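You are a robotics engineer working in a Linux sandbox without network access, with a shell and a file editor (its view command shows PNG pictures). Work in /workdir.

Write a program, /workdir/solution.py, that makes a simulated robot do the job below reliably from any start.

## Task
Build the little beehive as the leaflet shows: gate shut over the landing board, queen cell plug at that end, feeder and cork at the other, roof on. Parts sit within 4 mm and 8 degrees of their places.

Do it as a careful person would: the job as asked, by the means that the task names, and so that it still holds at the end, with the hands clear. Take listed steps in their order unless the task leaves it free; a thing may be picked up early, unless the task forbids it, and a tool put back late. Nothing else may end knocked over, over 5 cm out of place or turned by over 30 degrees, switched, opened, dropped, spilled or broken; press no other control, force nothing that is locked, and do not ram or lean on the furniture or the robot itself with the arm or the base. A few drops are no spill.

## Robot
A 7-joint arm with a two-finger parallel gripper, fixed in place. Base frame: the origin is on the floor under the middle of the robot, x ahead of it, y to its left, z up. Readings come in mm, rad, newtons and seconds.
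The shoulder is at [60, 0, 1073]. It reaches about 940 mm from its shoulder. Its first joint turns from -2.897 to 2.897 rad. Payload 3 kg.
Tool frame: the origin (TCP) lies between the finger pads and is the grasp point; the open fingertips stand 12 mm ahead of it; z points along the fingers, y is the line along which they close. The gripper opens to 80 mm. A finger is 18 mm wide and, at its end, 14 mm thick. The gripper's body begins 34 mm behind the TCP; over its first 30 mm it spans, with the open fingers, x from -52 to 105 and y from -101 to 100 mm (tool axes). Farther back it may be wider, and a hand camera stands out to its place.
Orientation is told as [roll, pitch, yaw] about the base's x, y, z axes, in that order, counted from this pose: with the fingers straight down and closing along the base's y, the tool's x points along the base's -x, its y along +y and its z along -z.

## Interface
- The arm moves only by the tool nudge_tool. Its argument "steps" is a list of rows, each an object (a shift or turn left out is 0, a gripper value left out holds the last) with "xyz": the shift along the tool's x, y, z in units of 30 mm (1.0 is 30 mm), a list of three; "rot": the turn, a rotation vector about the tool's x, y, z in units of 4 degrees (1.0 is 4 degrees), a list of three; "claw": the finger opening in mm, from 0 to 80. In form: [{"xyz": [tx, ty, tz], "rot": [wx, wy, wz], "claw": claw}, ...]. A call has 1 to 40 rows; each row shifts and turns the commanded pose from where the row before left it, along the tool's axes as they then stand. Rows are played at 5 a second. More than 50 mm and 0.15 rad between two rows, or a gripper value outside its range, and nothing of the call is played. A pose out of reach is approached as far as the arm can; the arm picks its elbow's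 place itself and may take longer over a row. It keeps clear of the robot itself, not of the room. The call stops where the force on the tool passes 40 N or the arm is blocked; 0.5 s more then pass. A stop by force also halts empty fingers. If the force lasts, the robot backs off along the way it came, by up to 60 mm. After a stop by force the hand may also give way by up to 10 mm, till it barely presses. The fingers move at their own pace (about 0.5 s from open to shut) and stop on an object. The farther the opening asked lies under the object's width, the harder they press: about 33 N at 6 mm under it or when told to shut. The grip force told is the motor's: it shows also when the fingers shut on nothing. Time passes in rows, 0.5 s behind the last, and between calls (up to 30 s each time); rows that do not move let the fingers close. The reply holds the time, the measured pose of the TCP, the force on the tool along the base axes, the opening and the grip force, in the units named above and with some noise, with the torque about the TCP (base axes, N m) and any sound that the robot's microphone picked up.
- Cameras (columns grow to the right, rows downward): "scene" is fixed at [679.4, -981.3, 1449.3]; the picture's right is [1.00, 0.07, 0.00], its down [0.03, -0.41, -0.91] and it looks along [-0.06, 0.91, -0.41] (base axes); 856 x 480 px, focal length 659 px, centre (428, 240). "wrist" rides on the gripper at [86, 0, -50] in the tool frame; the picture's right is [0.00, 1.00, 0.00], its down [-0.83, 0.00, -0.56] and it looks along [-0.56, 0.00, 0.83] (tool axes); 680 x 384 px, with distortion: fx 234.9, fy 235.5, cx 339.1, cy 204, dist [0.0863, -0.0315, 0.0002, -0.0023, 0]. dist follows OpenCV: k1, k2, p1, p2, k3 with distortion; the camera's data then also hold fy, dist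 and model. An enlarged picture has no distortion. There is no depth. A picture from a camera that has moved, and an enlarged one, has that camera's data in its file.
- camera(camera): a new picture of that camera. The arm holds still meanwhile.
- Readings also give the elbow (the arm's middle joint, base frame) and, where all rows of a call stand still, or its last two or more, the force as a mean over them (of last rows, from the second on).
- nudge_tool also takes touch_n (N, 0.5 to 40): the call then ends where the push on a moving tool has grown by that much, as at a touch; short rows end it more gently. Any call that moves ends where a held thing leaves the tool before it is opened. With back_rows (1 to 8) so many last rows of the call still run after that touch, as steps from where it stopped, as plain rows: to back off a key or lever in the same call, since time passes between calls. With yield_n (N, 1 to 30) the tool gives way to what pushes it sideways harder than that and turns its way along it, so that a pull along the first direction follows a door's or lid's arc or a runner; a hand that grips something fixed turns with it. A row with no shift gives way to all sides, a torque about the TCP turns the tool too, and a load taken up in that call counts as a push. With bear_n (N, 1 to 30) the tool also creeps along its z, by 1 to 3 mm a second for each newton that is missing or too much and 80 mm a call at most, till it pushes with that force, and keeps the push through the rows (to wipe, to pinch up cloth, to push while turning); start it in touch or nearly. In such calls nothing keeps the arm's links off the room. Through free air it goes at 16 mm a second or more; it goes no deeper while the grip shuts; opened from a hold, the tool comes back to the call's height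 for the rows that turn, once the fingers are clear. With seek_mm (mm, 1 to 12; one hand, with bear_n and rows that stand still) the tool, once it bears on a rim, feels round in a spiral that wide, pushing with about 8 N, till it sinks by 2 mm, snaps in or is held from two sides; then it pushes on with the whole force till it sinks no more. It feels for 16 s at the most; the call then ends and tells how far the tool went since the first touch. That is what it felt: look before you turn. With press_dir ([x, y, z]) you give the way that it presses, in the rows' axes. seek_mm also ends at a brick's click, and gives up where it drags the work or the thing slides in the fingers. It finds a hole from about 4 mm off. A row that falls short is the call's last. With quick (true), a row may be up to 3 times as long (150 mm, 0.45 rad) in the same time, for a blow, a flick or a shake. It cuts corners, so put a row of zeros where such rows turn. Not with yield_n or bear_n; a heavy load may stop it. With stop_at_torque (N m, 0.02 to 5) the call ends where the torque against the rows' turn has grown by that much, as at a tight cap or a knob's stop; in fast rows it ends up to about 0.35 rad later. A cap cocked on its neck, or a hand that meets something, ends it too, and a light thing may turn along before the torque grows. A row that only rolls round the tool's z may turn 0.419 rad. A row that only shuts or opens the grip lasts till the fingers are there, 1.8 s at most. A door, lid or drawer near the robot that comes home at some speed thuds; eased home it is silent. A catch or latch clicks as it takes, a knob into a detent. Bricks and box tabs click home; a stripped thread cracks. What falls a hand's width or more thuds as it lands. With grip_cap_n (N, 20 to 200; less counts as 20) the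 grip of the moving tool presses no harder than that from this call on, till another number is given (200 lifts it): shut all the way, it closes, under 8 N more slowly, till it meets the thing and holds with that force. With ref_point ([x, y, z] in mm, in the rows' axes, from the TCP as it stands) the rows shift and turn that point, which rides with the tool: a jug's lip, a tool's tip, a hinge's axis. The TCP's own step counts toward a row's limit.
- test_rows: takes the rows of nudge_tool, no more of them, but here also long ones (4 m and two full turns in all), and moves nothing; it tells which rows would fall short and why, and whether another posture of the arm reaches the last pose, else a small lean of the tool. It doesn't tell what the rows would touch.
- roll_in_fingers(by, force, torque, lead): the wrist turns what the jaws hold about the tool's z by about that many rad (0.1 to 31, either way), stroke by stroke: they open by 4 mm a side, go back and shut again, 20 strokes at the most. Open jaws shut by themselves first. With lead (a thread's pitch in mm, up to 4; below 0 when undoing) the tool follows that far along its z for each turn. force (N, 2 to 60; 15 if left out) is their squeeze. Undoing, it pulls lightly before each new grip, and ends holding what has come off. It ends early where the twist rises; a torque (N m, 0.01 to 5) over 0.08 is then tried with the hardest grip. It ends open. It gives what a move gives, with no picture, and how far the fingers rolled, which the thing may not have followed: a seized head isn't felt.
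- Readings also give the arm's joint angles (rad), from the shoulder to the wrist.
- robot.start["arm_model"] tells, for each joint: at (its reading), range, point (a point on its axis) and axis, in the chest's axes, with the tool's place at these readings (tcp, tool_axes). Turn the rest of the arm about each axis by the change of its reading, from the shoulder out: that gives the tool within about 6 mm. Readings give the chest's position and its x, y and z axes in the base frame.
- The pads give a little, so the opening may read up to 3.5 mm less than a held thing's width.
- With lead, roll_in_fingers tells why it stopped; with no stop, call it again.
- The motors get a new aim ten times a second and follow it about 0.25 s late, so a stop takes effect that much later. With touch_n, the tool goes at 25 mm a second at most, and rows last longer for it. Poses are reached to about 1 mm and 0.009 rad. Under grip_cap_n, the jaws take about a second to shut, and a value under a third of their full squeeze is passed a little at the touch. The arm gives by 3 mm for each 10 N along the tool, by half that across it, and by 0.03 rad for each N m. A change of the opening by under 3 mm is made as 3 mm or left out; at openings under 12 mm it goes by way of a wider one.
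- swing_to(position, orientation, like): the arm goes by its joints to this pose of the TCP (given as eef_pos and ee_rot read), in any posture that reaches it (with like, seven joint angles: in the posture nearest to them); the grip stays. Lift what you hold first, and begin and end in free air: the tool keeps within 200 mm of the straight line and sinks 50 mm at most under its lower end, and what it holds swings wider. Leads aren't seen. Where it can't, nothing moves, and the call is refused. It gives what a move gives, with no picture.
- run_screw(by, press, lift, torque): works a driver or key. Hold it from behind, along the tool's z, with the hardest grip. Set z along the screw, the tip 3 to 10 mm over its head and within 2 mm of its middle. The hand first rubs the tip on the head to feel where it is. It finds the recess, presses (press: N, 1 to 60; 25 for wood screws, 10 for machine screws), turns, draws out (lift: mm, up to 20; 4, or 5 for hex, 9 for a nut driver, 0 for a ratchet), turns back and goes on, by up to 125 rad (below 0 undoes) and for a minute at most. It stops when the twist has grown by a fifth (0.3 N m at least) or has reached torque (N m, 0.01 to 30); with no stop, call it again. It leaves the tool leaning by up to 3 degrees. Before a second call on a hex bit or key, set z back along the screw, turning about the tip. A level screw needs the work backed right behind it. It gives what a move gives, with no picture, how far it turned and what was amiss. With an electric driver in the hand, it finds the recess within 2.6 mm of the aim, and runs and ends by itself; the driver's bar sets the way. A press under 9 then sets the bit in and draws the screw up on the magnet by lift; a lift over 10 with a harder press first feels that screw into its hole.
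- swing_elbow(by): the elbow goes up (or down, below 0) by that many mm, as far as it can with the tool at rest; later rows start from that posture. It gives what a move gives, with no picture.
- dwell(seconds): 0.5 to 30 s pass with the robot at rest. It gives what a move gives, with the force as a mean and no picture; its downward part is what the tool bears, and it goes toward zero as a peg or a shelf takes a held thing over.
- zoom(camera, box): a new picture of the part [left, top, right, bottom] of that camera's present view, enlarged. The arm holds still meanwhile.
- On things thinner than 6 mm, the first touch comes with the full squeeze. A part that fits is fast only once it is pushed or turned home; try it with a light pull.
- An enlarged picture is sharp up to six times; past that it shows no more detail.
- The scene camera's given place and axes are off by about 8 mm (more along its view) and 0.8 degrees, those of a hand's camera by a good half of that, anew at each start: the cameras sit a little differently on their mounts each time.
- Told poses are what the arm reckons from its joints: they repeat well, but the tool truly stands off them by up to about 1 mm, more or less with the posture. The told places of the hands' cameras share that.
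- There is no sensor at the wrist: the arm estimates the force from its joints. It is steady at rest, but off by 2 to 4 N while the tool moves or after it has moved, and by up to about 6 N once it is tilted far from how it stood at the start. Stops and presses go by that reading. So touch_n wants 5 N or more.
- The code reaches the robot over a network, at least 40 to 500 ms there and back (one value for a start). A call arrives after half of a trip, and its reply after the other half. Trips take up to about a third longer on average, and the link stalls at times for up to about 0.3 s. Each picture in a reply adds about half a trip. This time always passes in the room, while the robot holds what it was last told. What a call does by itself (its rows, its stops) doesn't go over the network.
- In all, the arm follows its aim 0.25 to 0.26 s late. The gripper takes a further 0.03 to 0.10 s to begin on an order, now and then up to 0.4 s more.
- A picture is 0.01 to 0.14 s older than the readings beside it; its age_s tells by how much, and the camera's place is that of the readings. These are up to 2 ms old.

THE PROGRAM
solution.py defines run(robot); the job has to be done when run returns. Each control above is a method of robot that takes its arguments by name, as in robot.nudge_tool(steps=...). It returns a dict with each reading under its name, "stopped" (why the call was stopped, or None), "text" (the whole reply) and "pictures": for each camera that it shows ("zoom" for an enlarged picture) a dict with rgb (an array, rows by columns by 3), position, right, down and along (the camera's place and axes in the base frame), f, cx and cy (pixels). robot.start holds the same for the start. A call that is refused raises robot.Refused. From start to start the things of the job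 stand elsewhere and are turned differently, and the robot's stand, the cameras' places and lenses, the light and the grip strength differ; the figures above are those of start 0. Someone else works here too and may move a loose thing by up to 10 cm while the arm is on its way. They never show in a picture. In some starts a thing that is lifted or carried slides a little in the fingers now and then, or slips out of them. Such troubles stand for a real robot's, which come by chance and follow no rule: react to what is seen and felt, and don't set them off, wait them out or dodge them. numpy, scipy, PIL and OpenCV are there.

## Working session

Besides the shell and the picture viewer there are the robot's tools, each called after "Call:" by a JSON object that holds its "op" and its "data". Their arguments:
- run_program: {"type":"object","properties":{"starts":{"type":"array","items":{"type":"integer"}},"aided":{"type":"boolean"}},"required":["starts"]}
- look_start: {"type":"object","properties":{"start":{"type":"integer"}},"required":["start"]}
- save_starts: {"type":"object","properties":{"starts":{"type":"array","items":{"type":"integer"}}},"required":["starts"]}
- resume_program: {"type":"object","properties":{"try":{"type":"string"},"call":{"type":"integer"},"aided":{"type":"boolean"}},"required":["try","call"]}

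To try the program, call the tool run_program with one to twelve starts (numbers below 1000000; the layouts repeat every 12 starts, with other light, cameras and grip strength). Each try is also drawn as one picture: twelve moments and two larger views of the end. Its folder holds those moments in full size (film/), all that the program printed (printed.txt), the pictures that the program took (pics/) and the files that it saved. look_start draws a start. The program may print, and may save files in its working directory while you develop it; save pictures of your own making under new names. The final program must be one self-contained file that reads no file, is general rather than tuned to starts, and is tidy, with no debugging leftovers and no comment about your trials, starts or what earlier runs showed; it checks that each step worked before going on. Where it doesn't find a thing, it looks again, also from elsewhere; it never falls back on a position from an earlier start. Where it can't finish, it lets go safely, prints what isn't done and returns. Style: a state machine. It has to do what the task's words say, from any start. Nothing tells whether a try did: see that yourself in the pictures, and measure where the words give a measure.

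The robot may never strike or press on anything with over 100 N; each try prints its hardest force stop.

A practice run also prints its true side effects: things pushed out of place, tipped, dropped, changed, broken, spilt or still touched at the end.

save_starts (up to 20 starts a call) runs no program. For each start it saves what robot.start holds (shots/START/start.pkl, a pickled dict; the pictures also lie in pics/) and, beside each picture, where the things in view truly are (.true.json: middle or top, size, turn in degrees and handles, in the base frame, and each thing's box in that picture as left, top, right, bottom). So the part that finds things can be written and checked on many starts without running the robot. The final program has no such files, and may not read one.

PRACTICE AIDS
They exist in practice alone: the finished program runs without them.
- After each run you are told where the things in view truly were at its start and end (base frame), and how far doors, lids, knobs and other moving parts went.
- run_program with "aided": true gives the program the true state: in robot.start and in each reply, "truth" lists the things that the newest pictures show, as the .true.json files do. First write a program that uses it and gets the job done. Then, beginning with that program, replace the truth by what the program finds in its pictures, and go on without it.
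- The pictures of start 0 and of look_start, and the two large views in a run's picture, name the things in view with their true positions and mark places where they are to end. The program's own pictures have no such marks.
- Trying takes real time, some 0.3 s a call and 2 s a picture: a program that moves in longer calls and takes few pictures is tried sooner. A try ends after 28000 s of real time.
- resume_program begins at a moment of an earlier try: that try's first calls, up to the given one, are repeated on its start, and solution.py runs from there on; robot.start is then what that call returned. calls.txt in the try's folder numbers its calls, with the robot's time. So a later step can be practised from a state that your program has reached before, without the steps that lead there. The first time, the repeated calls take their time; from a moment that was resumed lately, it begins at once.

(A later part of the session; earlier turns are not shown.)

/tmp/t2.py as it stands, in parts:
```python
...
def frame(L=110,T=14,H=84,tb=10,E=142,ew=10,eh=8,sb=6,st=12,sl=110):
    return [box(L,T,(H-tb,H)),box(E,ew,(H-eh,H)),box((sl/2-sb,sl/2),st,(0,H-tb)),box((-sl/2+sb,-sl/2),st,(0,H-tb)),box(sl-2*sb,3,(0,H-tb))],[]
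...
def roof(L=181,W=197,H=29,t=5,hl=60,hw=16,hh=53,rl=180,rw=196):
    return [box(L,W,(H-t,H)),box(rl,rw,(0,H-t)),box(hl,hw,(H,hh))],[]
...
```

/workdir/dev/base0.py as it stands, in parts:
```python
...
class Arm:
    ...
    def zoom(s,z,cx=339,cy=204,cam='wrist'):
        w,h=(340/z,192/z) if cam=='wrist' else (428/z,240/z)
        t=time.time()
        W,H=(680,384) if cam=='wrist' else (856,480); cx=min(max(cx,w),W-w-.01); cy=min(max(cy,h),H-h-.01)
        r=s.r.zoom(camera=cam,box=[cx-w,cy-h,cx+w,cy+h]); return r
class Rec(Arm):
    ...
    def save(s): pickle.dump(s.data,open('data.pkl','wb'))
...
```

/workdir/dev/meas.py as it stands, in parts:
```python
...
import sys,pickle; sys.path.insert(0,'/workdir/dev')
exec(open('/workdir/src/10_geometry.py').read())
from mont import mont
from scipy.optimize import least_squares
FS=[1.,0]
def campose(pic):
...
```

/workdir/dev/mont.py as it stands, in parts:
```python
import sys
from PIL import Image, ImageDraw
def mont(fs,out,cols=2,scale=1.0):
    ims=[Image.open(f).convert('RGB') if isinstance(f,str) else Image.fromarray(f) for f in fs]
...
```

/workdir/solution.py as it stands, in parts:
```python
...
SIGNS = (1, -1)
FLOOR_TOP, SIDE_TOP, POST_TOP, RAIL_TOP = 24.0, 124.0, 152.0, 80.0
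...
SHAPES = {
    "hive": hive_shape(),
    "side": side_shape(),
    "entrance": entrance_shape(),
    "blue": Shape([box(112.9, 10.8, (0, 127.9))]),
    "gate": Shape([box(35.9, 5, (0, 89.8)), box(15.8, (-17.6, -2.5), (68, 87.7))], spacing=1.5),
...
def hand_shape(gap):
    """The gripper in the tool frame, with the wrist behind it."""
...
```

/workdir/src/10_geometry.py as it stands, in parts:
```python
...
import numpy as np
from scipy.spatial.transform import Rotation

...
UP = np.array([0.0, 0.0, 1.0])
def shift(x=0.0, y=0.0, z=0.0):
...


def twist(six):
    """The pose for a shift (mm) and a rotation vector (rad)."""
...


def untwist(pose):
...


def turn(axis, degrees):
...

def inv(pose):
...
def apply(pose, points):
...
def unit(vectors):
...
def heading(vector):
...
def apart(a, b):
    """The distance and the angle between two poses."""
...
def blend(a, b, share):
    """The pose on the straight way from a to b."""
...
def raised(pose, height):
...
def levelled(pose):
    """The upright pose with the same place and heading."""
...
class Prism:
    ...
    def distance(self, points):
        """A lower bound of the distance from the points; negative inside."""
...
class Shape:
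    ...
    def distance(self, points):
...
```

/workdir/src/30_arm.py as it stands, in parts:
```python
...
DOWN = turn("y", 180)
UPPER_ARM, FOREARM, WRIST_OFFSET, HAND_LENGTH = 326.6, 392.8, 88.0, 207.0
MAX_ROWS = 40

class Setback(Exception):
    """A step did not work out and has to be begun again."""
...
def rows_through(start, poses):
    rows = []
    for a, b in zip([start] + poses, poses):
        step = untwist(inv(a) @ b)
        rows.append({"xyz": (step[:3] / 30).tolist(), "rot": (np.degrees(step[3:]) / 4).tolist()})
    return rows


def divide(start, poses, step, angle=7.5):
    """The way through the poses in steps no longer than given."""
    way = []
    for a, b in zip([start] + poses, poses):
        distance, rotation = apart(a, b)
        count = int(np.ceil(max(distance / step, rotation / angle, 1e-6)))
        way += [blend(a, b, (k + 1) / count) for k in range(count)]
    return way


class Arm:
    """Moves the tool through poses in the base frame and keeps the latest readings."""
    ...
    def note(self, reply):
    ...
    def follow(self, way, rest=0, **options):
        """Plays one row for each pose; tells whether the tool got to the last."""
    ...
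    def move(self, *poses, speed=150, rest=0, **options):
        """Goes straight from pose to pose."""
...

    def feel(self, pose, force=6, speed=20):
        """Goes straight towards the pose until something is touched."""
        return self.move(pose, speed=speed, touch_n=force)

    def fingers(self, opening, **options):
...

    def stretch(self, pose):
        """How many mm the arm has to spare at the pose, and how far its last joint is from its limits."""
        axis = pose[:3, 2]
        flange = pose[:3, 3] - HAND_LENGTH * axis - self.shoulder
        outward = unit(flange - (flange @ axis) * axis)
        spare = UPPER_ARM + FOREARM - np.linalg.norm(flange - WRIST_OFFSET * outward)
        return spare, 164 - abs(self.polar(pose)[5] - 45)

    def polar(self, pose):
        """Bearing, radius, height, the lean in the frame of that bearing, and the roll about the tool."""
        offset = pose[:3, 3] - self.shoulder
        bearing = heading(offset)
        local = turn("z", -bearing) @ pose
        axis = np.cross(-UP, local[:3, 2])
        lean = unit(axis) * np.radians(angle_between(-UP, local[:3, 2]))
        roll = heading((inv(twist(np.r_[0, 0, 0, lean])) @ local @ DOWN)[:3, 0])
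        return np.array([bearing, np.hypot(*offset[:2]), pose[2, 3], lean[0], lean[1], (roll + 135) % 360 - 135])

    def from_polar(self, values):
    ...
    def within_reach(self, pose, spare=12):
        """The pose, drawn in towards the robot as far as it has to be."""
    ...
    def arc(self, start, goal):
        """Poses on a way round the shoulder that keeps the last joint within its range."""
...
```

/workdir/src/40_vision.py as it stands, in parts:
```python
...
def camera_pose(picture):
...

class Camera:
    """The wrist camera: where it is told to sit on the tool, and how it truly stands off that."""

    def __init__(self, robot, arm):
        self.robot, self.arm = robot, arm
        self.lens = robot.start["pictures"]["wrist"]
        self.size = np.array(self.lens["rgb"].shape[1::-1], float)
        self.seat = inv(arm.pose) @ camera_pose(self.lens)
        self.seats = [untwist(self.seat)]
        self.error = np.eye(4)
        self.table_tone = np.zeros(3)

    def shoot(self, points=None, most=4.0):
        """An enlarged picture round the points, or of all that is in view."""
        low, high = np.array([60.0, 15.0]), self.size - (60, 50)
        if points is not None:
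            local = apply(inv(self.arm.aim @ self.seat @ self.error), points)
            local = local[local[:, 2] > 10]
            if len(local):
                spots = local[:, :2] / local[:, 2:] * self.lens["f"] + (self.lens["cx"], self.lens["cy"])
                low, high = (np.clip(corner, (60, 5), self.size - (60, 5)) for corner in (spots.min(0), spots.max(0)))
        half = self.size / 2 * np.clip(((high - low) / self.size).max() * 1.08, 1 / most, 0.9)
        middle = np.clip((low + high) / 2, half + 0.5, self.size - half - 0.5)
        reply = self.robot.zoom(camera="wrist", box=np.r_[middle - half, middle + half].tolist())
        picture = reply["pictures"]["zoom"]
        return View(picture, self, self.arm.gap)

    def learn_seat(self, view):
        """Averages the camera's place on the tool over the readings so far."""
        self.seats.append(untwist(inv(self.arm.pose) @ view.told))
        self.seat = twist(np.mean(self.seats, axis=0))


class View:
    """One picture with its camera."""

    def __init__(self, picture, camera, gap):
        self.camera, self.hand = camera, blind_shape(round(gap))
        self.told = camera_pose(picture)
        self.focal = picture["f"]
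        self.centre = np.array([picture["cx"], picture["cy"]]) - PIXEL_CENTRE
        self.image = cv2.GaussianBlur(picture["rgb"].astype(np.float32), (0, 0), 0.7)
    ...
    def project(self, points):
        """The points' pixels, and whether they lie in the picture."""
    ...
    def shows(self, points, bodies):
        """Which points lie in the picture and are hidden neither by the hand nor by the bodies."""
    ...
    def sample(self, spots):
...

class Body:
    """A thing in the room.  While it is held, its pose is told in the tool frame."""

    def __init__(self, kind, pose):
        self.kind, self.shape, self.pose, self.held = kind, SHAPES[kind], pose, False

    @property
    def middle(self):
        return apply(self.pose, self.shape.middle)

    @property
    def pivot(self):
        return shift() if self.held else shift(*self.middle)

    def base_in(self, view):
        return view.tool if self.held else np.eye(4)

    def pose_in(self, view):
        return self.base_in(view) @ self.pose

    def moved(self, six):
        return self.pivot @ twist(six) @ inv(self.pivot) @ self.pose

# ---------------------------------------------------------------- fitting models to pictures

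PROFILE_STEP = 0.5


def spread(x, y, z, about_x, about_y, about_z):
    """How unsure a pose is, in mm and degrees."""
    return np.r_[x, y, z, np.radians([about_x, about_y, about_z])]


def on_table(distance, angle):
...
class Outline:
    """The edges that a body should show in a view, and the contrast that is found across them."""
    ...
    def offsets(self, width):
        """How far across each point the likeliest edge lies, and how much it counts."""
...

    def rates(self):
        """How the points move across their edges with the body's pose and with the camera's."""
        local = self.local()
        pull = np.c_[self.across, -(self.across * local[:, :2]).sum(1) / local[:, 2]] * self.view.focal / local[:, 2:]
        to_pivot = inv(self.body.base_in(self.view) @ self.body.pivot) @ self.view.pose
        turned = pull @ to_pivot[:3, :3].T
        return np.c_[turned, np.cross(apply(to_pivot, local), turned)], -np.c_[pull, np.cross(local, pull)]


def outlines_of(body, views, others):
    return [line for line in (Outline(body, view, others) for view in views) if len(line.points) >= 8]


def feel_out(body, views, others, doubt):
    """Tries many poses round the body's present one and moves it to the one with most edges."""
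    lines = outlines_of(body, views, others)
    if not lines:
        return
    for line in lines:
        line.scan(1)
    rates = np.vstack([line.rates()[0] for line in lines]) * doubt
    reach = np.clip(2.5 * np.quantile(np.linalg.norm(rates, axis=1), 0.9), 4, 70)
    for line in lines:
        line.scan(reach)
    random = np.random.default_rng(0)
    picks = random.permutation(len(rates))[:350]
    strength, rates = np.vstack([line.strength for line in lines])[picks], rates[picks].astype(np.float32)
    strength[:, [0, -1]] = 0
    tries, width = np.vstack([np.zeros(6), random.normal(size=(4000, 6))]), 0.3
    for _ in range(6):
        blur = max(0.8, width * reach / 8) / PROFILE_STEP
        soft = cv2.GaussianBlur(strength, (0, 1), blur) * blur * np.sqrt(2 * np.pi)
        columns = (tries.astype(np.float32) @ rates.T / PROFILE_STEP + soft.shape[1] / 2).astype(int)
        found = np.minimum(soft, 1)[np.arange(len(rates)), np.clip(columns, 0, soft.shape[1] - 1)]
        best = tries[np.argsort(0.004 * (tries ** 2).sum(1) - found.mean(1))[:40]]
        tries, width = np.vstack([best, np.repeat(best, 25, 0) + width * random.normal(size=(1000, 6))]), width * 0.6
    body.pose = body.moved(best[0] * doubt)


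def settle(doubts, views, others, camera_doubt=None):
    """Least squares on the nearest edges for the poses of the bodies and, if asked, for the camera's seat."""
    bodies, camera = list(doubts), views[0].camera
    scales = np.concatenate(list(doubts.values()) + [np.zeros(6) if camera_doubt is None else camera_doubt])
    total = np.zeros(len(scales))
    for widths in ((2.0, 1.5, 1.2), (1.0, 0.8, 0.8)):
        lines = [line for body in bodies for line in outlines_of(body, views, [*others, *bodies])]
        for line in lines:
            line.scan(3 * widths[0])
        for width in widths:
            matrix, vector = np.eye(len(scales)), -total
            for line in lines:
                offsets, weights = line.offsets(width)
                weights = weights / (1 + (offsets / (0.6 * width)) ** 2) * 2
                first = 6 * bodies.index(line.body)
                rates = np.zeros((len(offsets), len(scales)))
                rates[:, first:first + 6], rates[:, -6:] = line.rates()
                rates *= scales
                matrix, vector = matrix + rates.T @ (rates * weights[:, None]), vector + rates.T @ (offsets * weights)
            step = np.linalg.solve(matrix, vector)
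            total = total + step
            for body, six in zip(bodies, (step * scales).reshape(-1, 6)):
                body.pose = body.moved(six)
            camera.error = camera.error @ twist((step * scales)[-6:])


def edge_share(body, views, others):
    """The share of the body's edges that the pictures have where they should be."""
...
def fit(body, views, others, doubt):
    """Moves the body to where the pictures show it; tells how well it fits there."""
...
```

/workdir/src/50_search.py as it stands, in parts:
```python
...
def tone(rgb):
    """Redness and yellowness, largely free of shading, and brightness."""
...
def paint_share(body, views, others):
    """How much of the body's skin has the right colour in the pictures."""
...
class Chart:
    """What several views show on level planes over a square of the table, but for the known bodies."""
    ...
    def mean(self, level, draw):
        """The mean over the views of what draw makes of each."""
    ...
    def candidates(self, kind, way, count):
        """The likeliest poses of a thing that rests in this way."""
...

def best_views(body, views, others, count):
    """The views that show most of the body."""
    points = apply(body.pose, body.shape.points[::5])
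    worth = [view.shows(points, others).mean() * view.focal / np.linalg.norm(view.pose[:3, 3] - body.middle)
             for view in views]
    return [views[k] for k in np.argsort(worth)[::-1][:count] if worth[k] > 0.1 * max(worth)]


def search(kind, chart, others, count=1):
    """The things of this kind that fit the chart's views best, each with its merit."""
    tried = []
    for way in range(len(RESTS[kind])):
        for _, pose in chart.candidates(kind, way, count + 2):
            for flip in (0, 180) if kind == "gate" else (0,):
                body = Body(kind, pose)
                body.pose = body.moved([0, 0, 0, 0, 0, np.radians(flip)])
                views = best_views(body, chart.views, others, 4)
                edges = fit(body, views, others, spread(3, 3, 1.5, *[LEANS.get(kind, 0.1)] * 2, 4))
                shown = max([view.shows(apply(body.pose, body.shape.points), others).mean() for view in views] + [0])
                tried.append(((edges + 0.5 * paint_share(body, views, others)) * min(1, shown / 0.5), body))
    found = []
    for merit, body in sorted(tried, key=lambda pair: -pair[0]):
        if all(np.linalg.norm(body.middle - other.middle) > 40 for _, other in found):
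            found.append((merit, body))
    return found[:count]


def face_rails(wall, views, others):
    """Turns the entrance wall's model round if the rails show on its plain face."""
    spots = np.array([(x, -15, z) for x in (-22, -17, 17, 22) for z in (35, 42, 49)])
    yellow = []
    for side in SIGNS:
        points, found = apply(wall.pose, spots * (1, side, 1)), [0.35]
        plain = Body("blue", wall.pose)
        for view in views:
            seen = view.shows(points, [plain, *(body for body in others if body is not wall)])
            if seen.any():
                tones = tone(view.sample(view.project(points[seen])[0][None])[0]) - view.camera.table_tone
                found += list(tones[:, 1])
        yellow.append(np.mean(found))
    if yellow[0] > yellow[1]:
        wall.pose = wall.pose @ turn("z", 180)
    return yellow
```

```bash
cd /workdir && python3 - <<'E'
v=open('/workdir/src/40_vision.py').read()
# camera
a=v.index('class Camera:');b=v.index('class View:')
v=v[:a]+'''class Camera:
    """The wrist camera: where it is told to sit on the tool, and how it truly stands off that."""

    def __init__(self, robot, arm):
        self.robot, self.arm = robot, arm
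        self.lens = robot.start["pictures"]["wrist"]
        self.size = np.array(self.lens["rgb"].shape[1::-1], float)
        self.seat = inv(arm.pose) @ camera_pose(self.lens)
        self.seats = [untwist(self.seat)]
        self.error = np.eye(4)
        self.table_tone = np.zeros(3)

    def shoot(self, points=None):
        """An enlarged picture round the points, or of nearly all that is in view."""
        low, high = np.array([70.0, 20.0]), self.size - (70, 56)
        if points is not None:
            local = apply(inv(self.arm.aim @ self.seat @ self.error), points)
            spots = local[:, :2] / np.maximum(local[:, 2:], 10) * self.lens["f"] + (self.lens["cx"], self.lens["cy"])
            low, high = (np.clip(corner, (70, 5), self.size - (70, 40)) for corner in (spots.min(0), spots.max(0)))
        half = self.size / 2 * np.clip(((high - low) / self.size).max() * 1.08, 0.25, 0.9)
        middle = np.clip((low + high) / 2, half + 0.5, self.size - half - 0.5)
        reply = self.robot.zoom(camera="wrist", box=np.r_[middle - half, middle + half].tolist())
        self.arm.note(reply)
        view = View(reply["pictures"]["zoom"], self, self.arm.gap)
        if len(self.seats) < 14:
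            self.seats.append(untwist(inv(self.arm.pose) @ view.told))
            self.seat = twist(np.mean(self.seats, axis=0))
        self.arm.aim = view.tool
        return view


'''+v[b:]
a=v.index('class Body:');b=v.index('# ---------------------------------------------------------------- fitting')
v=v[:a]+'''class Body:
    """A thing in the room.  While it is held, its pose is told in the tool frame."""

    def __init__(self, kind, pose):
        self.kind, self.shape, self.pose = kind, SHAPES[kind], pose
        self.held = False
        self.riders = []

    @property
    def middle(self):
        return apply(self.pose, self.shape.middle)

    @property
    def pivot(self):
        return shift() if self.held else shift(*self.middle)

    def base_in(self, view):
        return view.tool if self.held else np.eye(4)

    def pose_in(self, view):
        return self.base_in(view) @ self.pose

    def put(self, pose):
        """Gives the body a new pose and takes along what is built onto it."""
        change = pose @ inv(self.pose)
        for body in [self, *self.riders]:
            body.pose = change @ body.pose

    def adjust(self, six):
        self.put(self.pivot @ twist(six) @ inv(self.pivot) @ self.pose)

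'''+v[b:]
v=v.replace('''    def rates(self):
        """How the points move across their edges with the body's pose and with the camera's."""''','''    def rates(self, mover):
        """How the points move across their edges with the mover's pose and with the camera's."""''')
v=v.replace("inv(self.body.base_in(self.view) @ self.body.pivot)","inv(mover.base_in(self.view) @ mover.pivot)")
v=v.replace('''    return [line for line in (Outline(body, view, others) for view in views) if len(line.points) >= 8]''','''    group = [body, *body.riders]
    lines = [Outline(member, view, [*others, *group]) for member in group for view in views]
    return [line for line in lines if len(line.points) >= 8]''')
v=v.replace("line.rates()[0] for line","line.rates(body)[0] for line").replace("    body.pose = body.moved(best[0] * doubt)","    body.adjust(best[0] * doubt)")
v=v.replace("lines = [line for body in bodies for line in outlines_of(body, views, [*others, *bodies])]\n        for line in lines:","lines = [(body, line) for body in bodies for line in outlines_of(body, views, [*others, *bodies])]\n        for _, line in lines:")
v=v.replace("            for line in lines:\n                offsets, weights = line.offsets(width)","            for body, line in lines:\n                offsets, weights = line.offsets(width)")
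v=v.replace("bodies.index(line.body)","bodies.index(body)").replace("rates[:, -6:] = line.rates()","rates[:, -6:] = line.rates(body)").replace("body.pose = body.moved(six)","body.adjust(six)")
open('/workdir/src/40_vision.py','w').write(v)
s=open('/workdir/src/50_search.py').read()
s=s.replace("body.pose = body.moved([0, 0, 0, 0, 0, np.radians(flip)])","body.adjust([0, 0, 0, 0, 0, np.radians(flip)])").replace('if kind == "gate" else','if kind in ("gate", "plug") else')
s=s.replace('''                edges = fit(body, views, others, spread(3, 3, 1.5, *[LEANS.get(kind, 0.1)] * 2, 4))
                shown = max([view.shows(apply(body.pose, body.shape.points), others).mean() for view in views] + [0])
                tried.append(((edges + 0.5 * paint_share(body, views, others)) * min(1, shown / 0.5), body))
''','''                fit(body, views, others, spread(4, 4, 1.5, *[LEANS.get(kind, 0.1)] * 2, 4))
                tried.append((merit_of(body, views, others), body))
''')
s=s.replace('''def best_views(''','''def merit_of(body, views, others):
    """How well edges and colours bear the body's pose out: about 1 if they do, under 0.5 if not."""
    others = [other for other in others if other is not body and other not in body.riders]
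    shown = max([view.shows(apply(body.pose_in(view), body.shape.points), others).mean() for view in views] + [0])
    return (edge_share(body, views, others) + 0.5 * paint_share(body, views, others)) * min(1, shown / 0.35)


def best_views(''')
s=s.replace("spots = np.array([(x, -15, z) for x in (-22, -17, 17, 22) for z in (35, 42, 49)])","spots = np.array([(22 * a, -5.6, z) for a in SIGNS for z in (30, 37, 44, 51)])").replace("    return yellow\n","")
open('/workdir/src/50_search.py','w').write(s)
g=open('/workdir/src/10_geometry.py').read()
g+='''

def separation(a, a_pose, b, b_pose, limit):
    """How far two shapes are apart, up to the limit; negative where they overlap."""
    relative = inv(b_pose) @ a_pose
    if np.linalg.norm(apply(relative, a.middle) - b.middle) < a.radius + b.radius + limit:
        for points, shape in ((apply(relative, a.cloud), b), (apply(inv(relative), b.cloud), a)):
            near = points[((points > shape.low - max(limit, 0)) & (points < shape.high + max(limit, 0))).all(1)]
            if len(near):
                limit = min(limit, shape.distance(near).min())
    return limit
'''
g=g.replace("from scipy.spatial.transform import Rotation","from scipy.optimize import least_squares\nfrom scipy.spatial.transform import Rotation")
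open('/workdir/src/10_geometry.py','w').write(g)
r=open('/workdir/src/30_arm.py').read()
a=r.index('    def stretch(');b=r.index('    def polar(')
r=r[:a]+'''    def wrist(self, pose):
        """Where the forearm ends when the tool has this pose."""
        axis = pose[:3, 2]
        flange = pose[:3, 3] - HAND_LENGTH * axis - self.shoulder
        return self.shoulder + flange - WRIST_OFFSET * unit(flange - (flange @ axis) * axis)

    def stretch(self, pose):
        """How many mm the arm has to spare at the pose, and how far its last joint is from its limits."""
        return UPPER_ARM + FOREARM - np.linalg.norm(self.wrist(pose) - self.shoulder), 164 - abs(self.polar(pose)[5] - 45)

    def forearm(self, pose):
        """Points along the middle of the forearm, with the elbow up."""
        line = self.wrist(pose) - self.shoulder
        length = min(np.linalg.norm(line), UPPER_ARM + FOREARM)
        ahead = (length ** 2 + UPPER_ARM ** 2 - FOREARM ** 2) / (2 * length)
        elbow = ahead * unit(line) + np.sqrt(max(UPPER_ARM ** 2 - ahead ** 2, 0)) * unit(np.cross(line, np.cross(UP, line)))
        return self.shoulder + np.linspace(line, elbow, 10)

'''+r[b:]
r=r.replace("HAND_LENGTH = 326.6, 392.8, 88.0, 207.0","HAND_LENGTH, LINK_RADIUS = 326.6, 392.8, 88.0, 207.0, 62.0")
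open('/workdir/src/30_arm.py','w').write(r)
E
cat > src/60_scene.py <<'E'

# ---------------------------------------------------------------- the scene

SHOULDER_OVER_FOOT = 333.0
CRUISE = POST_TOP + 24
FOUND = 0.6
SURVEY = ([(bearing, 470, 400, 0.24) for bearing in (-40, -13, 13, 40)]
          + [(bearing, 640, 320, 0.17) for bearing in (42, 21, 0, -21, -42)])
INVENTORY = ({"roof": 1, "side": 2, "blue": 1, "entrance": 1, "frame": 3, "feeder": 1},
             {"cover": 2, "block": 1, "gate": 1},
             {"stand": 1, "cork": 1, "plug": 1})
RACKED = ("side", "blue", "entrance", "frame")


class Scene:
    """What is known of the table and the things on it, and the safe ways for the hand among them."""

    def __init__(self, robot):
        self.arm = Arm(robot)
        self.camera = Camera(robot, self.arm)
        self.bodies, self.outposts = [], []
        self.table = self.arm.shoulder[2] - SHOULDER_OVER_FOOT
        picture = robot.start["pictures"]["scene"]
        eye, along = np.array(picture["position"]), np.array(picture["along"])
        self.bearing = heading(eye + along * (self.table + 60 - eye[2]) / along[2] - self.arm.shoulder) - 8

    def every(self, kind):
        return [body for body in self.bodies if body.kind == kind]

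    def one(self, kind):
        return next(iter(self.every(kind)), None)

    @property
    def load(self):
        return next((body for body in self.bodies if body.held), None)

    def besides(self, *bodies):
        return [body for body in self.bodies if body not in bodies]

    # -- room to move

    def room_for(self, shape, pose, ignore=(), limit=25.0):
        """How far a shape at this pose is from the things on the table."""
        for body in self.besides(self.load, *ignore):
            limit = separation(shape, pose, body.shape, body.pose, limit)
        return limit

    def room_for_hand(self, tool, gap, ignore=(), limit=25.0):
        """How far hand and forearm are from the table and the things on it."""
        hand, links = hand_shape(round(gap)), self.arm.forearm(tool)
        limit = min(limit, apply(tool, hand.points)[:, 2].min() - self.table, links[:, 2].min() - LINK_RADIUS - self.table)
        if limit < -1:
            return limit
        for body in self.besides(self.load, *ignore):
            if np.linalg.norm(links - body.middle, axis=1).min() < body.shape.radius + LINK_RADIUS + limit:
                points = apply(body.pose, body.shape.cloud[::3])
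                limit = min(limit, np.linalg.norm(points[:, None] - links, axis=2).min() - LINK_RADIUS)
        return self.room_for(hand, tool, ignore, limit)

    def room_at(self, tool, limit=25.0):
        """The room round the hand as it is now, with its load."""
        limit = self.room_for_hand(tool, self.arm.gap, limit=limit)
        if self.load:
            limit = min(limit, apply(tool @ self.load.pose, self.load.shape.points)[:, 2].min() - self.table)
            limit = self.room_for(self.load.shape, tool @ self.load.pose, limit=limit)
        return limit

    def lifted(self, tool, height):
        """The pose above this one where nothing of hand and load hangs lower than the height."""
        points = hand_shape(round(self.arm.gap)).points
        if self.load:
            points = np.vstack([points, apply(self.load.pose, self.load.shape.points)])
        return raised(tool, max(0, self.table + height - apply(tool, points)[:, 2].min()))

    def way_to(self, goal, start):
        """The poses of a free way: direct if that is clear, else over the top of things."""
        def clear(way):
            need = min(14, self.room_at(start) - 1, self.room_at(goal) - 1)
            return all(self.room_at(pose, need + 1) >= need for pose in divide(start, way, 20, 12))

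        if apart(start, goal)[0] < 260 and clear(self.arm.arc(start, goal)):
            return self.arm.arc(start, goal)
        for extra, inward in itertools.product((0, 50, 120), (0, 70, 150)):
            first, last = (self.arm.within_reach(self.lifted(pose, CRUISE + extra), 4) for pose in (start, goal))
            between = [self.arm.from_polar(self.arm.polar(pose) - (0, inward, 0, 0, 0, 0)) for pose in (first, last)]
            way = [first, between[0], *self.arm.arc(*between), last]
            if all(self.room_at(pose, 13) > 12 for pose in divide(first, way, 30, 15)):
                return way + [goal]
        raise Setback("there is no free way for the hand")

    def travel(self, goal):
        way = self.way_to(goal, self.arm.aim)
        self.arm.go(*way, speed=170 if self.load else 230, rest=1)

    # -- looking

    def viewpoint(self, point, roll, distance, lean=16):
        """A free pose from which the camera has the point in the middle of its view."""
        for extra in range(0, 300, 30):
            facing = turn("z", heading(point - self.arm.shoulder) + roll) @ turn("y", lean) @ DOWN
            eye = point - (distance + extra) * (facing @ self.camera.seat)[:3, 2]
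            pose = self.arm.within_reach(shift(*eye) @ facing @ shift(*-self.camera.seat[:3, 3]), 20)
            if self.room_at(pose) > 20:
                return pose
        raise Setback("there is no room to look from")

    def shoot(self, *bodies, margin=15):
        """A picture of the bodies and the margin round them."""
        corners = np.array(list(itertools.product(SIGNS, repeat=3)))
        return self.camera.shoot(np.vstack([
            apply(self.arm.aim @ body.pose if body.held else body.pose,
                  body.shape.middle + corners * (body.shape.high - body.shape.middle + margin)) for body in bodies]))

    def views_of(self, body, rolls, distance, margin=15, lean=16):
        """Pictures of the body from several sides."""
        views = []
        for roll in rolls:
            self.travel(self.viewpoint(body.middle, roll, distance, lean))
            views.append(self.shoot(body, margin=margin))
        return views

    def sweep(self, turned=0):
        """Pictures of the whole table."""
        views = []
        for bearing, radius, height, lean in SURVEY:
            pose = self.arm.from_polar([self.bearing + bearing + turned, radius, self.table + height, 0, lean, 0])
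            self.arm.go(self.lifted(self.arm.aim, 300), *self.arm.arc(self.lifted(self.arm.aim, 300), pose), speed=240, rest=1)
            views.append(self.camera.shoot())
        return views

    def chart(self, views, known, table=None):
        middle = self.arm.from_polar([self.bearing, 660, 0, 0, 0, 0])[:3, 3]
        return Chart(views, known, middle, 520, table or self.table)

    def learn_table_tone(self, views):
        spots = np.array([self.arm.from_polar([self.bearing + bearing, radius, self.table, 0, 0, 0])[:3, 3]
                          for bearing in range(-30, 31, 3) for radius in range(520, 860, 30)])
        tones = [tone(view.sample(view.project(spots)[0][None])[0])[view.shows(spots, [])] for view in views]
        self.camera.table_tone = np.median(np.concatenate(tones), axis=0)

    def find_hive(self, views):
        """Looks for the hive's floor, first level with the arm's foot and then at other heights."""
        for height in self.table + np.array([0, -30, 30, -60, 60]):
            for _, pose in self.chart(views, [], height).candidates("hive", 0, 2):
                hive = Body("hive", pose)
                best = best_views(hive, views, [], 1)
                fit(hive, best, [], spread(5, 5, 7, 0.5, 0.5, 2))
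                if merit_of(hive, best, []) > 0.7:
                    hive.pose = levelled(hive.pose)
                    return hive
        raise Setback("the hive's floor is not in sight")

    def calibrate(self, hive, views):
        """Finds how the camera sits on the hand, from the hive as it shows from several sides."""
        sightings, points = [], hive.shape.points[::100]
        for view in views:
            seen = Body("hive", hive.pose)
            if view.shows(apply(seen.pose, points), []).mean() > 0.7:
                if fit(seen, [view], [], spread(6, 6, 8, 0.5, 0.5, 1)) > 0.55:
                    sightings.append((view.told, apply(inv(view.pose) @ seen.pose, points)))

        def misfit(x):
            true = apply(hive.pose @ twist([*x[6:9], 0, 0, x[9]]), points)
            return np.concatenate([(apply(told @ twist(x[:6]), local) - true).ravel() for told, local in sightings]
                                  + [x[:6] / spread(10, 10, 10, 1, 1, 1)])

        if len(sightings) < 4:
            raise Setback("the hive's floor does not show well enough")
        x = least_squares(misfit, np.zeros(10), loss="soft_l1").x
        self.camera.error, hive.pose = twist(x[:6]), hive.pose @ twist([*x[6:9], 0, 0, x[9]])
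        for _ in range(2):
            settle({hive: spread(2, 2, 2, 0.01, 0.01, 1)}, views, self.bodies, spread(2, 2, 2, 0.3, 0.3, 0.3))
        self.table = hive.pose[2, 3]

    def take_stock(self, views):
        """Searches the views for everything that is not known yet, big things first."""
        for group in INVENTORY:
            chart = self.chart(views, self.besides(*self.every("block")))
            for kind, count in group.items():
                missing = count - len(self.every(kind))
                for merit, body in search(kind, chart, self.bodies, missing) if missing else ():
                    if merit > FOUND:
                        self.enter(body, views)

    def enter(self, body, views):
        if body.kind == "entrance":
            face_rails(body, views, self.bodies)
        if body.kind in RACKED and self.room_for(SHAPES["frame"], body.pose, self.besides(*self.every("rack"))) > -99:
            self.bodies.append(Body("rack", levelled(body.pose)))
        self.bodies.append(body)

    def free_spots(self, near, radius):
        """Places among the kit with this much bare table round them, the nearest first."""
        outline = cv2.convexHull(np.float32(self.outposts))
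        grid = np.array([(*near[:2] + step, self.table + 5) for step in
                         np.mgrid[-420:421:20, -420:421:20].reshape(2, -1).T])
        grid = grid[[cv2.pointPolygonTest(outline, (float(x), float(y)), False) > 0 for x, y, _ in grid]]
        room = np.full(len(grid), 999.0)
        for body in self.besides(self.load):
            footprint = apply(body.pose, body.shape.cloud[::4])[:, :2]
            room = np.minimum(room, np.linalg.norm(grid[:, None, :2] - footprint, axis=2).min(1))
        spots = []
        for k in np.argsort(np.linalg.norm(grid - near, axis=1) - 3 * np.minimum(room, 2 * radius)):
            if room[k] > radius and all(np.linalg.norm(grid[k] - spot) > 45 for spot in spots):
                spots.append(grid[k] - 5 * UP)
        return spots

    def touch_table(self):
        """Feels for the table's true height with the fingertips."""
        self.arm.fingers(0)
        for spot, roll in itertools.product(self.free_spots(self.one("hive").middle, 28), (0, 90, -90, 45, -45)):
            pose = shift(*spot + (FINGERTIP + 12) * UP) @ turn("z", heading(spot - self.arm.shoulder) + roll) @ DOWN
            if self.arm.stretch(pose)[0] > 40 and self.room_for(hand_shape(0), raised(pose, -20)) > 12:
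                self.travel(raised(pose, 40))
                self.arm.go(pose, speed=100, rest=1)
                if not self.arm.feel(raised(pose, -20), 5, 10):
                    height = self.arm.pose[2, 3] - FINGERTIP
                    self.arm.go(raised(pose, 40))
                    return height if abs(height - self.table) < 6 else self.table
                self.arm.go(raised(pose, 40))
        return self.table

    def survey(self):
        """Finds the table and the kit, and calibrates the camera on the way."""
        self.arm.fingers(80)
        views = self.sweep()
        self.learn_table_tone(views)
        hive = self.find_hive(views)
        self.bodies, self.table = [hive], hive.pose[2, 3]
        self.bodies += [body for merit, body in search("leaflet", self.chart(views, [hive]), [hive]) if merit > FOUND]
        views += self.views_of(hive, (-85, 0, 85, 170), 300, lean=20)
        self.calibrate(hive, views)
        for leaflet in self.every("leaflet"):
            fit(leaflet, views, self.bodies, spread(4, 4, 2, 1, 1, 1))
        self.take_stock(views)
        self.outposts = [body.middle[:2] for body in self.bodies if body.kind != "leaflet"]
        table = self.touch_table()
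        standing = [body for body in self.bodies if body.kind in ("hive", "roof", "cover", "block")]
        for body in self.bodies:
            body.pose = raised(body.pose, table - self.table)
        self.camera.error = shift(z=(self.table - table) * 0.83) @ shift(y=(table - self.table) * 0.56) @ self.camera.error
        self.table = table
        for body in standing:
            body.pose = levelled(raised(body.pose, table - body.pose[2, 3]))
        for _ in range(2):
            settle({body: spread(2, 2, 0.03, 0.01, 0.01, 1) for body in standing}, views, self.bodies,
                   spread(2, 2, 2, 0.3, 0.3, 0.3))
        return views
E
python3 - <<'E'
r=open('/workdir/src/30_arm.py').read()
r=r.replace('''    def feel(self''','''    def go(self, *poses, **options):
        """A move that has to arrive."""
        if not self.move(*poses, **options):
            raise Setback(f"the arm did not arrive ({self.stopped or 'out of reach'})")

    def feel(self''')
r=r.replace("MAX_ROWS = 40","FINGERTIP = 12.0\nMAX_ROWS = 40")
r=r.replace('''        for a, b in zip([start] + poses, poses):
        distance''','XX')
r=r.replace("count = int(np.ceil(max(distance / step, rotation / angle, 1e-6)))\n        way += [blend(a, b, (k + 1) / count) for k in range(count)]\n    return way","count = int(np.ceil(max(distance / step, rotation / angle) - 1e-6))\n        way += [blend(a, b, (k + 1) / count) for k in range(count)]\n    return way or poses[-1:]")
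open('/workdir/src/30_arm.py','w').write(r)
E
cat > dev/devtail.py <<'E'
# ---- dev instrumentation
import pickle as _pk, time as _time, os as _os
from PIL import Image as _Im
_LOG=open('log.txt','w');_T0=_time.time();_N=[0]
np.set_printoptions(precision=2,suppress=True,linewidth=200)
def log(*a):
    print('[%d %ds]'%(_N[0],_time.time()-_T0),*a,file=_LOG,flush=True)
class _Spy:
    def __init__(s,r): s.r=r;s.start=r.start;s.Refused=r.Refused;s.truth=r.start.get('truth')
    def __getattr__(s,n):
        f=getattr(s.r,n)
        def g(**k):
            _N[0]+=1;rep=f(**k)
            if rep.get('truth'): s.truth=rep['truth']
            if rep.get('stopped'): log('  stop:',rep['stopped'],np.round(rep['ft_force'],1))
            return rep
        return g
def six(T):
    u=untwist(T);return np.r_[u[:3],np.degrees(u[3:])]
def overlay(view,bodies,name,k=2):
    im=cv2.resize(np.clip(view.image,0,255).astype('u1'),None,fx=k,fy=k,interpolation=cv2.INTER_CUBIC)
    for b in bodies:
        if b.kind in('rack',): continue
        for u in Outline(b,view,bodies).spots(): cv2.circle(im,(int((u[0]+.5)*k),int((u[1]+.5)*k)),1,(255,0,255) if b.held else (0,255,255),-1)
    _Im.fromarray(im).save('v%03d_%s.jpg'%(_N[0],name),quality=88)
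E
cat > /tmp/tail.py <<'E'
def run(robot):
    robot=_Spy(robot)
    sc=Scene(robot)
    views=sc.survey()
    log('table',sc.table,'err',six(sc.camera.error),'seat',six(sc.camera.seat))
    for b in sc.bodies: log(b.kind,b.middle,round(heading(b.pose[:3,0]),1))
    # drag test
    arm=sc.arm;roof=sc.one('roof');sc.bodies=sc.besides(*sc.every('cover'))
    out=unit((roof.middle-arm.shoulder)*[1,1,0])
    for force in (6,10,16):
        p=roof.middle-out*62;p[2]=sc.table+28+14
        for lean in range(0,50,5):
            pose=shift(*p)@turn('z',heading(out))@turn('y',-lean)@DOWN
            if arm.stretch(pose)[0]>12: break
        sc.travel(raised(pose,40));arm.go(raised(pose,8));arm.feel(raised(pose,-10),5,10)
        log('touch',lean,arm.force,arm.pose[:3,3])
        arm.go(raised(arm.aim,-(force-3)/2.5),rest=2);log('press',arm.force)
        for k in range(2):
            arm.move(shift(*-out*6)@arm.aim,speed=25);log('drag',arm.force,arm.force@out,arm.pose[:3,3])
        arm.go(raised(arm.aim,60),rest=1)
        v=sc.shoot(roof);old=roof.middle;q=fit(roof,[v],sc.bodies,on_table(8,4));log('roof moved',(roof.middle-old)@out,q)
        overlay(v,sc.bodies,'roof')
E
cat src/*.py dev/devtail.py /tmp/tail.py > solution.py; python3 -c "
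import ast;ast.parse(open('/workdir/solution.py').read())"
```

```text
(no output)
```

Call:
{"op": "run_program", "data": {"starts": [35]}}

```text
start 35: the program crashed; ended at 5 s after 3 calls; force stops 0; side effects: none; picture: runs/011_start35/film.png
truly, at the start (base frame, mm): hive floor middle [491.0, 423.0, 816.0], turned 128.0 degrees; notched side wall middle [350.0, 548.0, 790.0], turned -45.0 degrees; notched side wall middle [400.0, 598.0, 790.0], turned -45.0 degrees; blue end wall middle [449.0, 647.0, 804.0], turned -45.0 degrees; entrance wall middle [286.0, 484.0, 804.0], turned -45.0 degrees; wax frame middle [177.0, 622.0, 782.0], turned -45.0 degrees; wax frame middle [223.0, 668.0, 782.0], turned -45.0 degrees; wax frame middle [269.0, 714.0, 782.0], turned -45.0 degrees; red feeder middle [398.0, 769.0, 782.0], turned 137.0 degrees; entrance gate middle [576.0, 292.0, 745.0], turned 117.0 degrees; cover board middle [696.0, 382.0, 748.0], turned 48.0 degrees; cover board middle [723.0, 175.0, 748.0], turned -45.0 degrees; queen cell plug middle [578.0, 191.0, 750.0], turned -31.0 degrees; cork stopper middle [661.0, 110.0, 773.0], turned -45.0 degrees; hive roof middle [913.0, 274.0, 766.0], turned 87.0 degrees
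truly, at the end (base frame, mm): hive floor middle [491.0, 423.0, 816.0], turned 128.0 degrees; notched side wall middle [350.0, 548.0, 790.0], turned -45.0 degrees; notched side wall middle [400.0, 598.0, 790.0], turned -45.0 degrees; blue end wall middle [449.0, 647.0, 804.0], turned -45.0 degrees; entrance wall middle [286.0, 484.0, 804.0], turned -45.0 degrees; wax frame middle [177.0, 622.0, 782.0], turned -45.0 degrees; wax frame middle [223.0, 668.0, 782.0], turned -45.0 degrees; wax frame middle [269.0, 714.0, 782.0], turned -45.0 degrees; red feeder middle [398.0, 769.0, 782.0], turned 137.0 degrees; entrance gate middle [576.0, 292.0, 745.0], turned 117.0 degrees; cover board middle [696.0, 382.0, 748.0], turned 48.0 degrees; cover board middle [723.0, 175.0, 748.0], turned -45.0 degrees; queen cell plug middle [578.0, 191.0, 750.0], turned -31.0 degrees; cork stopper middle [661.0, 110.0, 773.0], turned -45.0 degrees; hive roof middle [913.0, 274.0, 766.0], turned 87.0 degrees
Traceback (most recent call last):
  File "solution.py", line 1208, in run
    views=sc.survey()
  File "solution.py", line 1157, in survey
    views = self.sweep()
  File "solution.py", line 1059, in sweep
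    views.append(self.camera.shoot())
                 ~~~~~~~~~~~~~~~~~^^
  File "solution.py", line 509, in shoot
    self.arm.note(reply)
    ~~~~~~~~~~~~~^^^^^^^
  File "solution.py", line 381, in note
    self.pose = tool_pose(reply)
                ~~~~~~~~~^^^^^^^
  File "solution.py", line 349, in tool_pose
    return shift(*reply["eef_pos"]) @ twist(
                  ~~~~~^^^^^^^^^^^
KeyError: 'eef_pos'
```

Call:
{"op": "run_program", "data": {"starts": [35]}}

```text
start 35: the program crashed; ended at 115 s after 52 calls; force stops 0; side effects: hive roof is still touched; picture: runs/012_start35/film.png
truly, at the start (base frame, mm): hive floor middle [491.0, 423.0, 816.0], turned 128.0 degrees; notched side wall middle [350.0, 548.0, 790.0], turned -45.0 degrees; notched side wall middle [400.0, 598.0, 790.0], turned -45.0 degrees; blue end wall middle [449.0, 647.0, 804.0], turned -45.0 degrees; entrance wall middle [286.0, 484.0, 804.0], turned -45.0 degrees; wax frame middle [177.0, 622.0, 782.0], turned -45.0 degrees; wax frame middle [223.0, 668.0, 782.0], turned -45.0 degrees; wax frame middle [269.0, 714.0, 782.0], turned -45.0 degrees; red feeder middle [398.0, 769.0, 782.0], turned 137.0 degrees; entrance gate middle [576.0, 292.0, 745.0], turned 117.0 degrees; cover board middle [696.0, 382.0, 748.0], turned 48.0 degrees; cover board middle [723.0, 175.0, 748.0], turned -45.0 degrees; queen cell plug middle [578.0, 191.0, 750.0], turned -31.0 degrees; cork stopper middle [661.0, 110.0, 773.0], turned -45.0 degrees; hive roof middle [913.0, 274.0, 766.0], turned 87.0 degrees
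truly, at the end (base frame, mm): hive floor middle [491.0, 423.0, 816.0], turned 128.0 degrees; notched side wall middle [350.0, 548.0, 790.0], turned -45.0 degrees; notched side wall middle [400.0, 598.0, 790.0], turned -45.0 degrees; blue end wall middle [449.0, 647.0, 804.0], turned -45.0 degrees; entrance wall middle [286.0, 484.0, 804.0], turned -45.0 degrees; wax frame middle [177.0, 622.0, 782.0], turned -45.0 degrees; wax frame middle [269.0, 714.0, 782.0], turned -45.0 degrees; red feeder middle [398.0, 769.0, 782.0], turned 137.0 degrees; entrance gate middle [576.0, 292.0, 745.0], turned 117.0 degrees; cover board middle [696.0, 382.0, 748.0], turned 48.0 degrees; cover board middle [723.0, 175.0, 748.0], turned -45.0 degrees; queen cell plug middle [578.0, 191.0, 750.0], turned -31.0 degrees; cork stopper middle [661.0, 110.0, 773.0], turned -45.0 degrees; hive roof middle [935.0, 327.0, 766.0], turned 86.0 degrees
Traceback (most recent call last):
  File "solution.py", line 1220, in run
    arm.go(raised(arm.aim,-(force-3)/2.5),rest=2);log('press',arm.force)
    ~~~~~~^^^^^^^^^^^^^^^^^^^^^^^^^^^^^^^^^^^^^^^
  File "solution.py", line 410, in go
    raise Setback(f"the arm did not arrive ({self.stopped or 'out of reach'})")
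<run_path>.Setback: the arm did not arrive (out of reach)
```

```bash
cd /workdir/runs/012_start35 && cat log.txt; ls; python3 ../../dev/mont.py 2 0.6 v*.jpg
```

```text
[31 83s]   stop: stopped in row 7: the force on the tool changed by as much as was asked; the commanded pose now lies on the row's line, as far along as the tool got [-1.2  0.2  2.1]
[32 85s] table 740.3 err [ 1.32 -2.09  6.42 -0.36 -0.11  0.5 ] seat [ 85.68  -0.25 -49.8  -26.81 -26.8   87.14]
[32 85s] hive [491.87 422.18 822.97] 128.3
[32 85s] leaflet [690.89 680.34 881.86] -48.5
[32 85s] roof [914.01 272.68 766.33] 86.6
[32 85s] rack [400.48 596.91 751.59] -45.0
[32 85s] side [400.66 596.93 790.49] -45.0
[32 85s] rack [351.42 547.79 751.69] 134.9
[32 85s] side [351.28 547.6  790.59] 134.9
[32 85s] rack [450.57 647.47 751.03] 134.7
[32 85s] blue [450.3  647.2  803.97] 134.7
[32 85s] rack [291.13 486.99 751.61] -45.1
[32 85s] entrance [287.68 483.72 804.54] -45.1
[32 85s] rack [178.46 622.58 752.97] 135.0
[32 85s] frame [178.36 622.14 783.87] 135.0
[32 85s] rack [224.19 667.89 752.77] 134.8
[32 85s] frame [224.1  667.82 783.67] 134.8
[32 85s] rack [271.54 715.57 753.65] 135.0
[32 85s] frame [270.67 714.36 784.53] 135.0
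[32 85s] feeder [399.98 769.88 781.45] 136.5
[32 85s] cover [723.97 174.51 748.24] 135.3
[32 85s] cover [696.66 381.25 748.23] 48.3
[32 85s] block [640.59 129.98 755.3 ] -45.1
[32 85s] gate [577.52 290.81 744.47] -62.2
[32 85s] stand [524.14 253.43 751.11] 134.7
[32 85s] cork [661.95 108.85 773.33] 13.4
[32 85s] plug [577.77 188.5  750.63] -30.6
[35 90s]   stop: stopped in row 7: the force on the tool changed by as much as was asked; the commanded pose now lies on the row's line, as far along as the tool got [-2.3 -1.4  0.2]
[35 90s] touch 15 [-2.3 -1.4  0.2] [855.6 253.6 783. ]
[36 91s] press [-2.1 -1.3  2.1]
[37 92s] drag [-1.3 -1.   2.8] -1.542553857995326 [849.5 251.3 783.1]
[38 94s] drag [-1.6 -1.2  1.7] -1.8891697603708946 [843.4 249.5 782.8]
[40 95s] roof moved 9.816807137058257 0.2776779270307133
[43 99s]   stop: stopped in row 7: the force on the tool changed by as much as was asked; the commanded pose now lies on the row's line, as far along as the tool got [-0.3  0.6  1.2]
[43 99s] touch 20 [-0.3  0.6  1.2] [870.7 237.6 783.4]
[44 100s] press [-2.3 -0.2  5.6]
[45 101s] drag [2.1 0.9 3.7] 2.274242762749493 [865.6 235.1 783.2]
[46 102s] drag [ 0.2 -0.4  4.3] 0.0688708107789274 [860.4 233.5 783.3]
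[48 103s] roof moved 0.3923306517394125 0.21571186198431758
[51 106s]   stop: stopped in row 7: the force on the tool changed by as much as was asked; the commanded pose now lies on the row's line, as far along as the tool got [ 0.1 -0.7  1.3]
[51 106s] touch 20 [ 0.1 -0.7  1.3] [871.2 236.7 783.2]
calls.txt
film
film.png
log.txt
pics
printed.txt
solution.py
v040_roof.jpg
v048_roof.jpg
```

View /tmp/m.png

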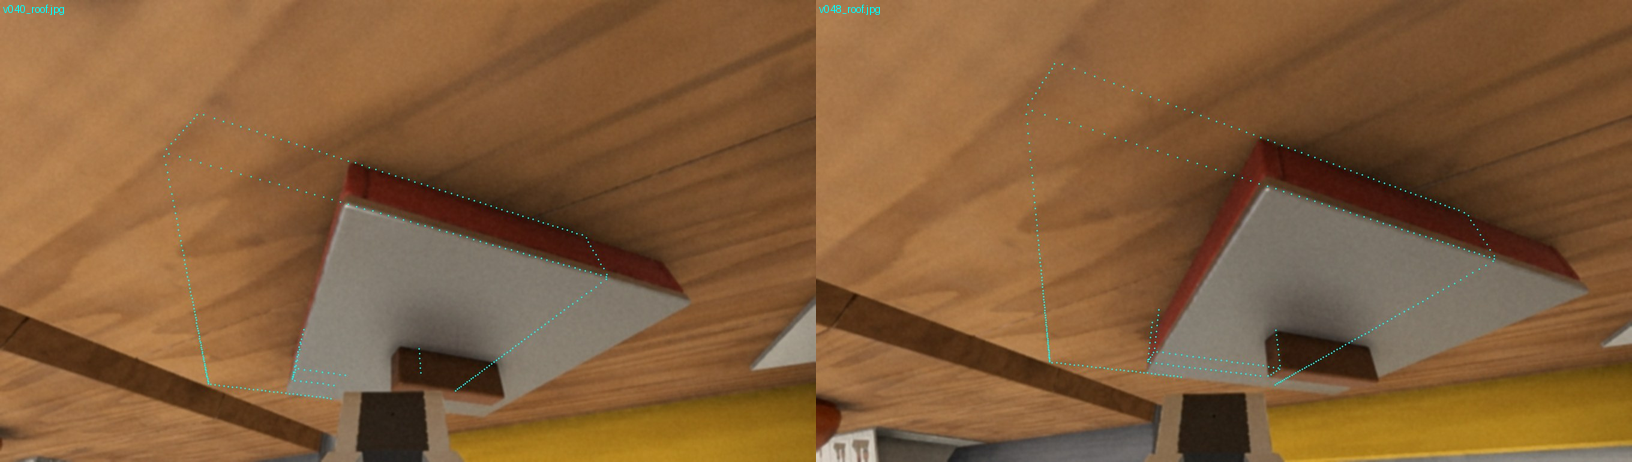

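```bash
cd /workdir && cat > /tmp/tail.py <<'E'
def run(robot):
    robot=_Spy(robot)
    arm=Arm(robot)
    def roof():
        rep=robot.zoom(camera='scene',box=[0,0,856,480])
        t=[t for t in rep['truth'] if t['name']=='hive roof'][0];return np.array(t['centre']),t['yaw']
    for force,lean,inset in ((5,25,70),(10,25,70),(16,25,70),(24,20,70),(10,10,70),(16,0,75)):
        c,yaw=roof();out=unit((c-arm.shoulder)*[1,1,0])
        p=c-out*inset;p[2]=740+28+14
        for lean in range(lean,60,5):
            pose=shift(*p)@turn('z',heading(out))@turn('y',-lean)@DOWN
            if arm.stretch(pose)[0]>8: break
        arm.go(raised(pose,50));arm.go(raised(pose,8));arm.feel(raised(pose,-10),5,10)
        z0=arm.pose[2,3]
        arm.follow([arm.aim]*6,bear_n=force,press_dir=(inv(arm.aim)[:3,:3]@-UP).tolist());arm.aim=arm.pose
        log('press',force,lean,arm.force,arm.pose[2,3]-z0)
        p0=arm.pose[:3,3]
        arm.follow(divide(arm.aim,[shift(*-out*24)@arm.aim],4),bear_n=force,press_dir=(inv(arm.aim)[:3,:3]@-UP).tolist());arm.aim=arm.pose
        log('  drag',arm.force,arm.force@out,arm.pose[:3,3]-p0)
        arm.move(raised(arm.aim,60),rest=1)
        c2,yaw2=roof();log('  roof moved',c2-c,yaw2-yaw)
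E
./mk; cat runs/012_start35/calls.txt | sed -n 46,50p
```

```text
1224 solution.py
46 106.6 s nudge_tool
47 107.9 s nudge_tool
48 108.1 s zoom
49 109.4 s nudge_tool
50 111.2 s nudge_tool
```

Call:
{"op": "resume_program", "data": {"try": "012_start35", "call": 47, "aided": true}}

```text
start 35: the program ran to its end; ended at 166 s after 48 calls; force stops 0; side effects: none; picture: runs/013_start35/film.png
truly, at the start (base frame, mm): hive floor middle [491.0, 423.0, 816.0], turned 128.0 degrees; notched side wall middle [350.0, 548.0, 790.0], turned -45.0 degrees; notched side wall middle [400.0, 598.0, 790.0], turned -45.0 degrees; blue end wall middle [449.0, 647.0, 804.0], turned -45.0 degrees; entrance wall middle [286.0, 484.0, 804.0], turned -45.0 degrees; wax frame middle [177.0, 622.0, 782.0], turned -45.0 degrees; wax frame middle [223.0, 668.0, 782.0], turned -45.0 degrees; wax frame middle [269.0, 714.0, 782.0], turned -45.0 degrees; red feeder middle [398.0, 769.0, 782.0], turned 137.0 degrees; entrance gate middle [576.0, 292.0, 745.0], turned 117.0 degrees; cover board middle [696.0, 382.0, 748.0], turned 48.0 degrees; cover board middle [723.0, 175.0, 748.0], turned -45.0 degrees; queen cell plug middle [578.0, 191.0, 750.0], turned -31.0 degrees; cork stopper middle [661.0, 110.0, 773.0], turned -45.0 degrees; hive roof middle [913.0, 274.0, 766.0], turned 87.0 degrees
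truly, at the end (base frame, mm): hive floor middle [491.0, 423.0, 816.0], turned 128.0 degrees; notched side wall middle [350.0, 548.0, 790.0], turned -45.0 degrees; notched side wall middle [400.0, 598.0, 790.0], turned -45.0 degrees; blue end wall middle [449.0, 647.0, 804.0], turned -45.0 degrees; entrance wall middle [286.0, 484.0, 804.0], turned -45.0 degrees; wax frame middle [177.0, 622.0, 782.0], turned -45.0 degrees; wax frame middle [223.0, 668.0, 782.0], turned -45.0 degrees; wax frame middle [269.0, 714.0, 782.0], turned -45.0 degrees; red feeder middle [398.0, 769.0, 782.0], turned 137.0 degrees; entrance gate middle [576.0, 292.0, 745.0], turned 117.0 degrees; cover board middle [696.0, 382.0, 748.0], turned 48.0 degrees; cover board middle [723.0, 175.0, 748.0], turned -45.0 degrees; queen cell plug middle [578.0, 191.0, 750.0], turned -31.0 degrees; cork stopper middle [661.0, 110.0, 773.0], turned -45.0 degrees; hive roof middle [874.0, 303.0, 766.0], turned 85.0 degrees; leaflet middle [714.0, 706.0, 873.0], turned -49.0 degrees
```

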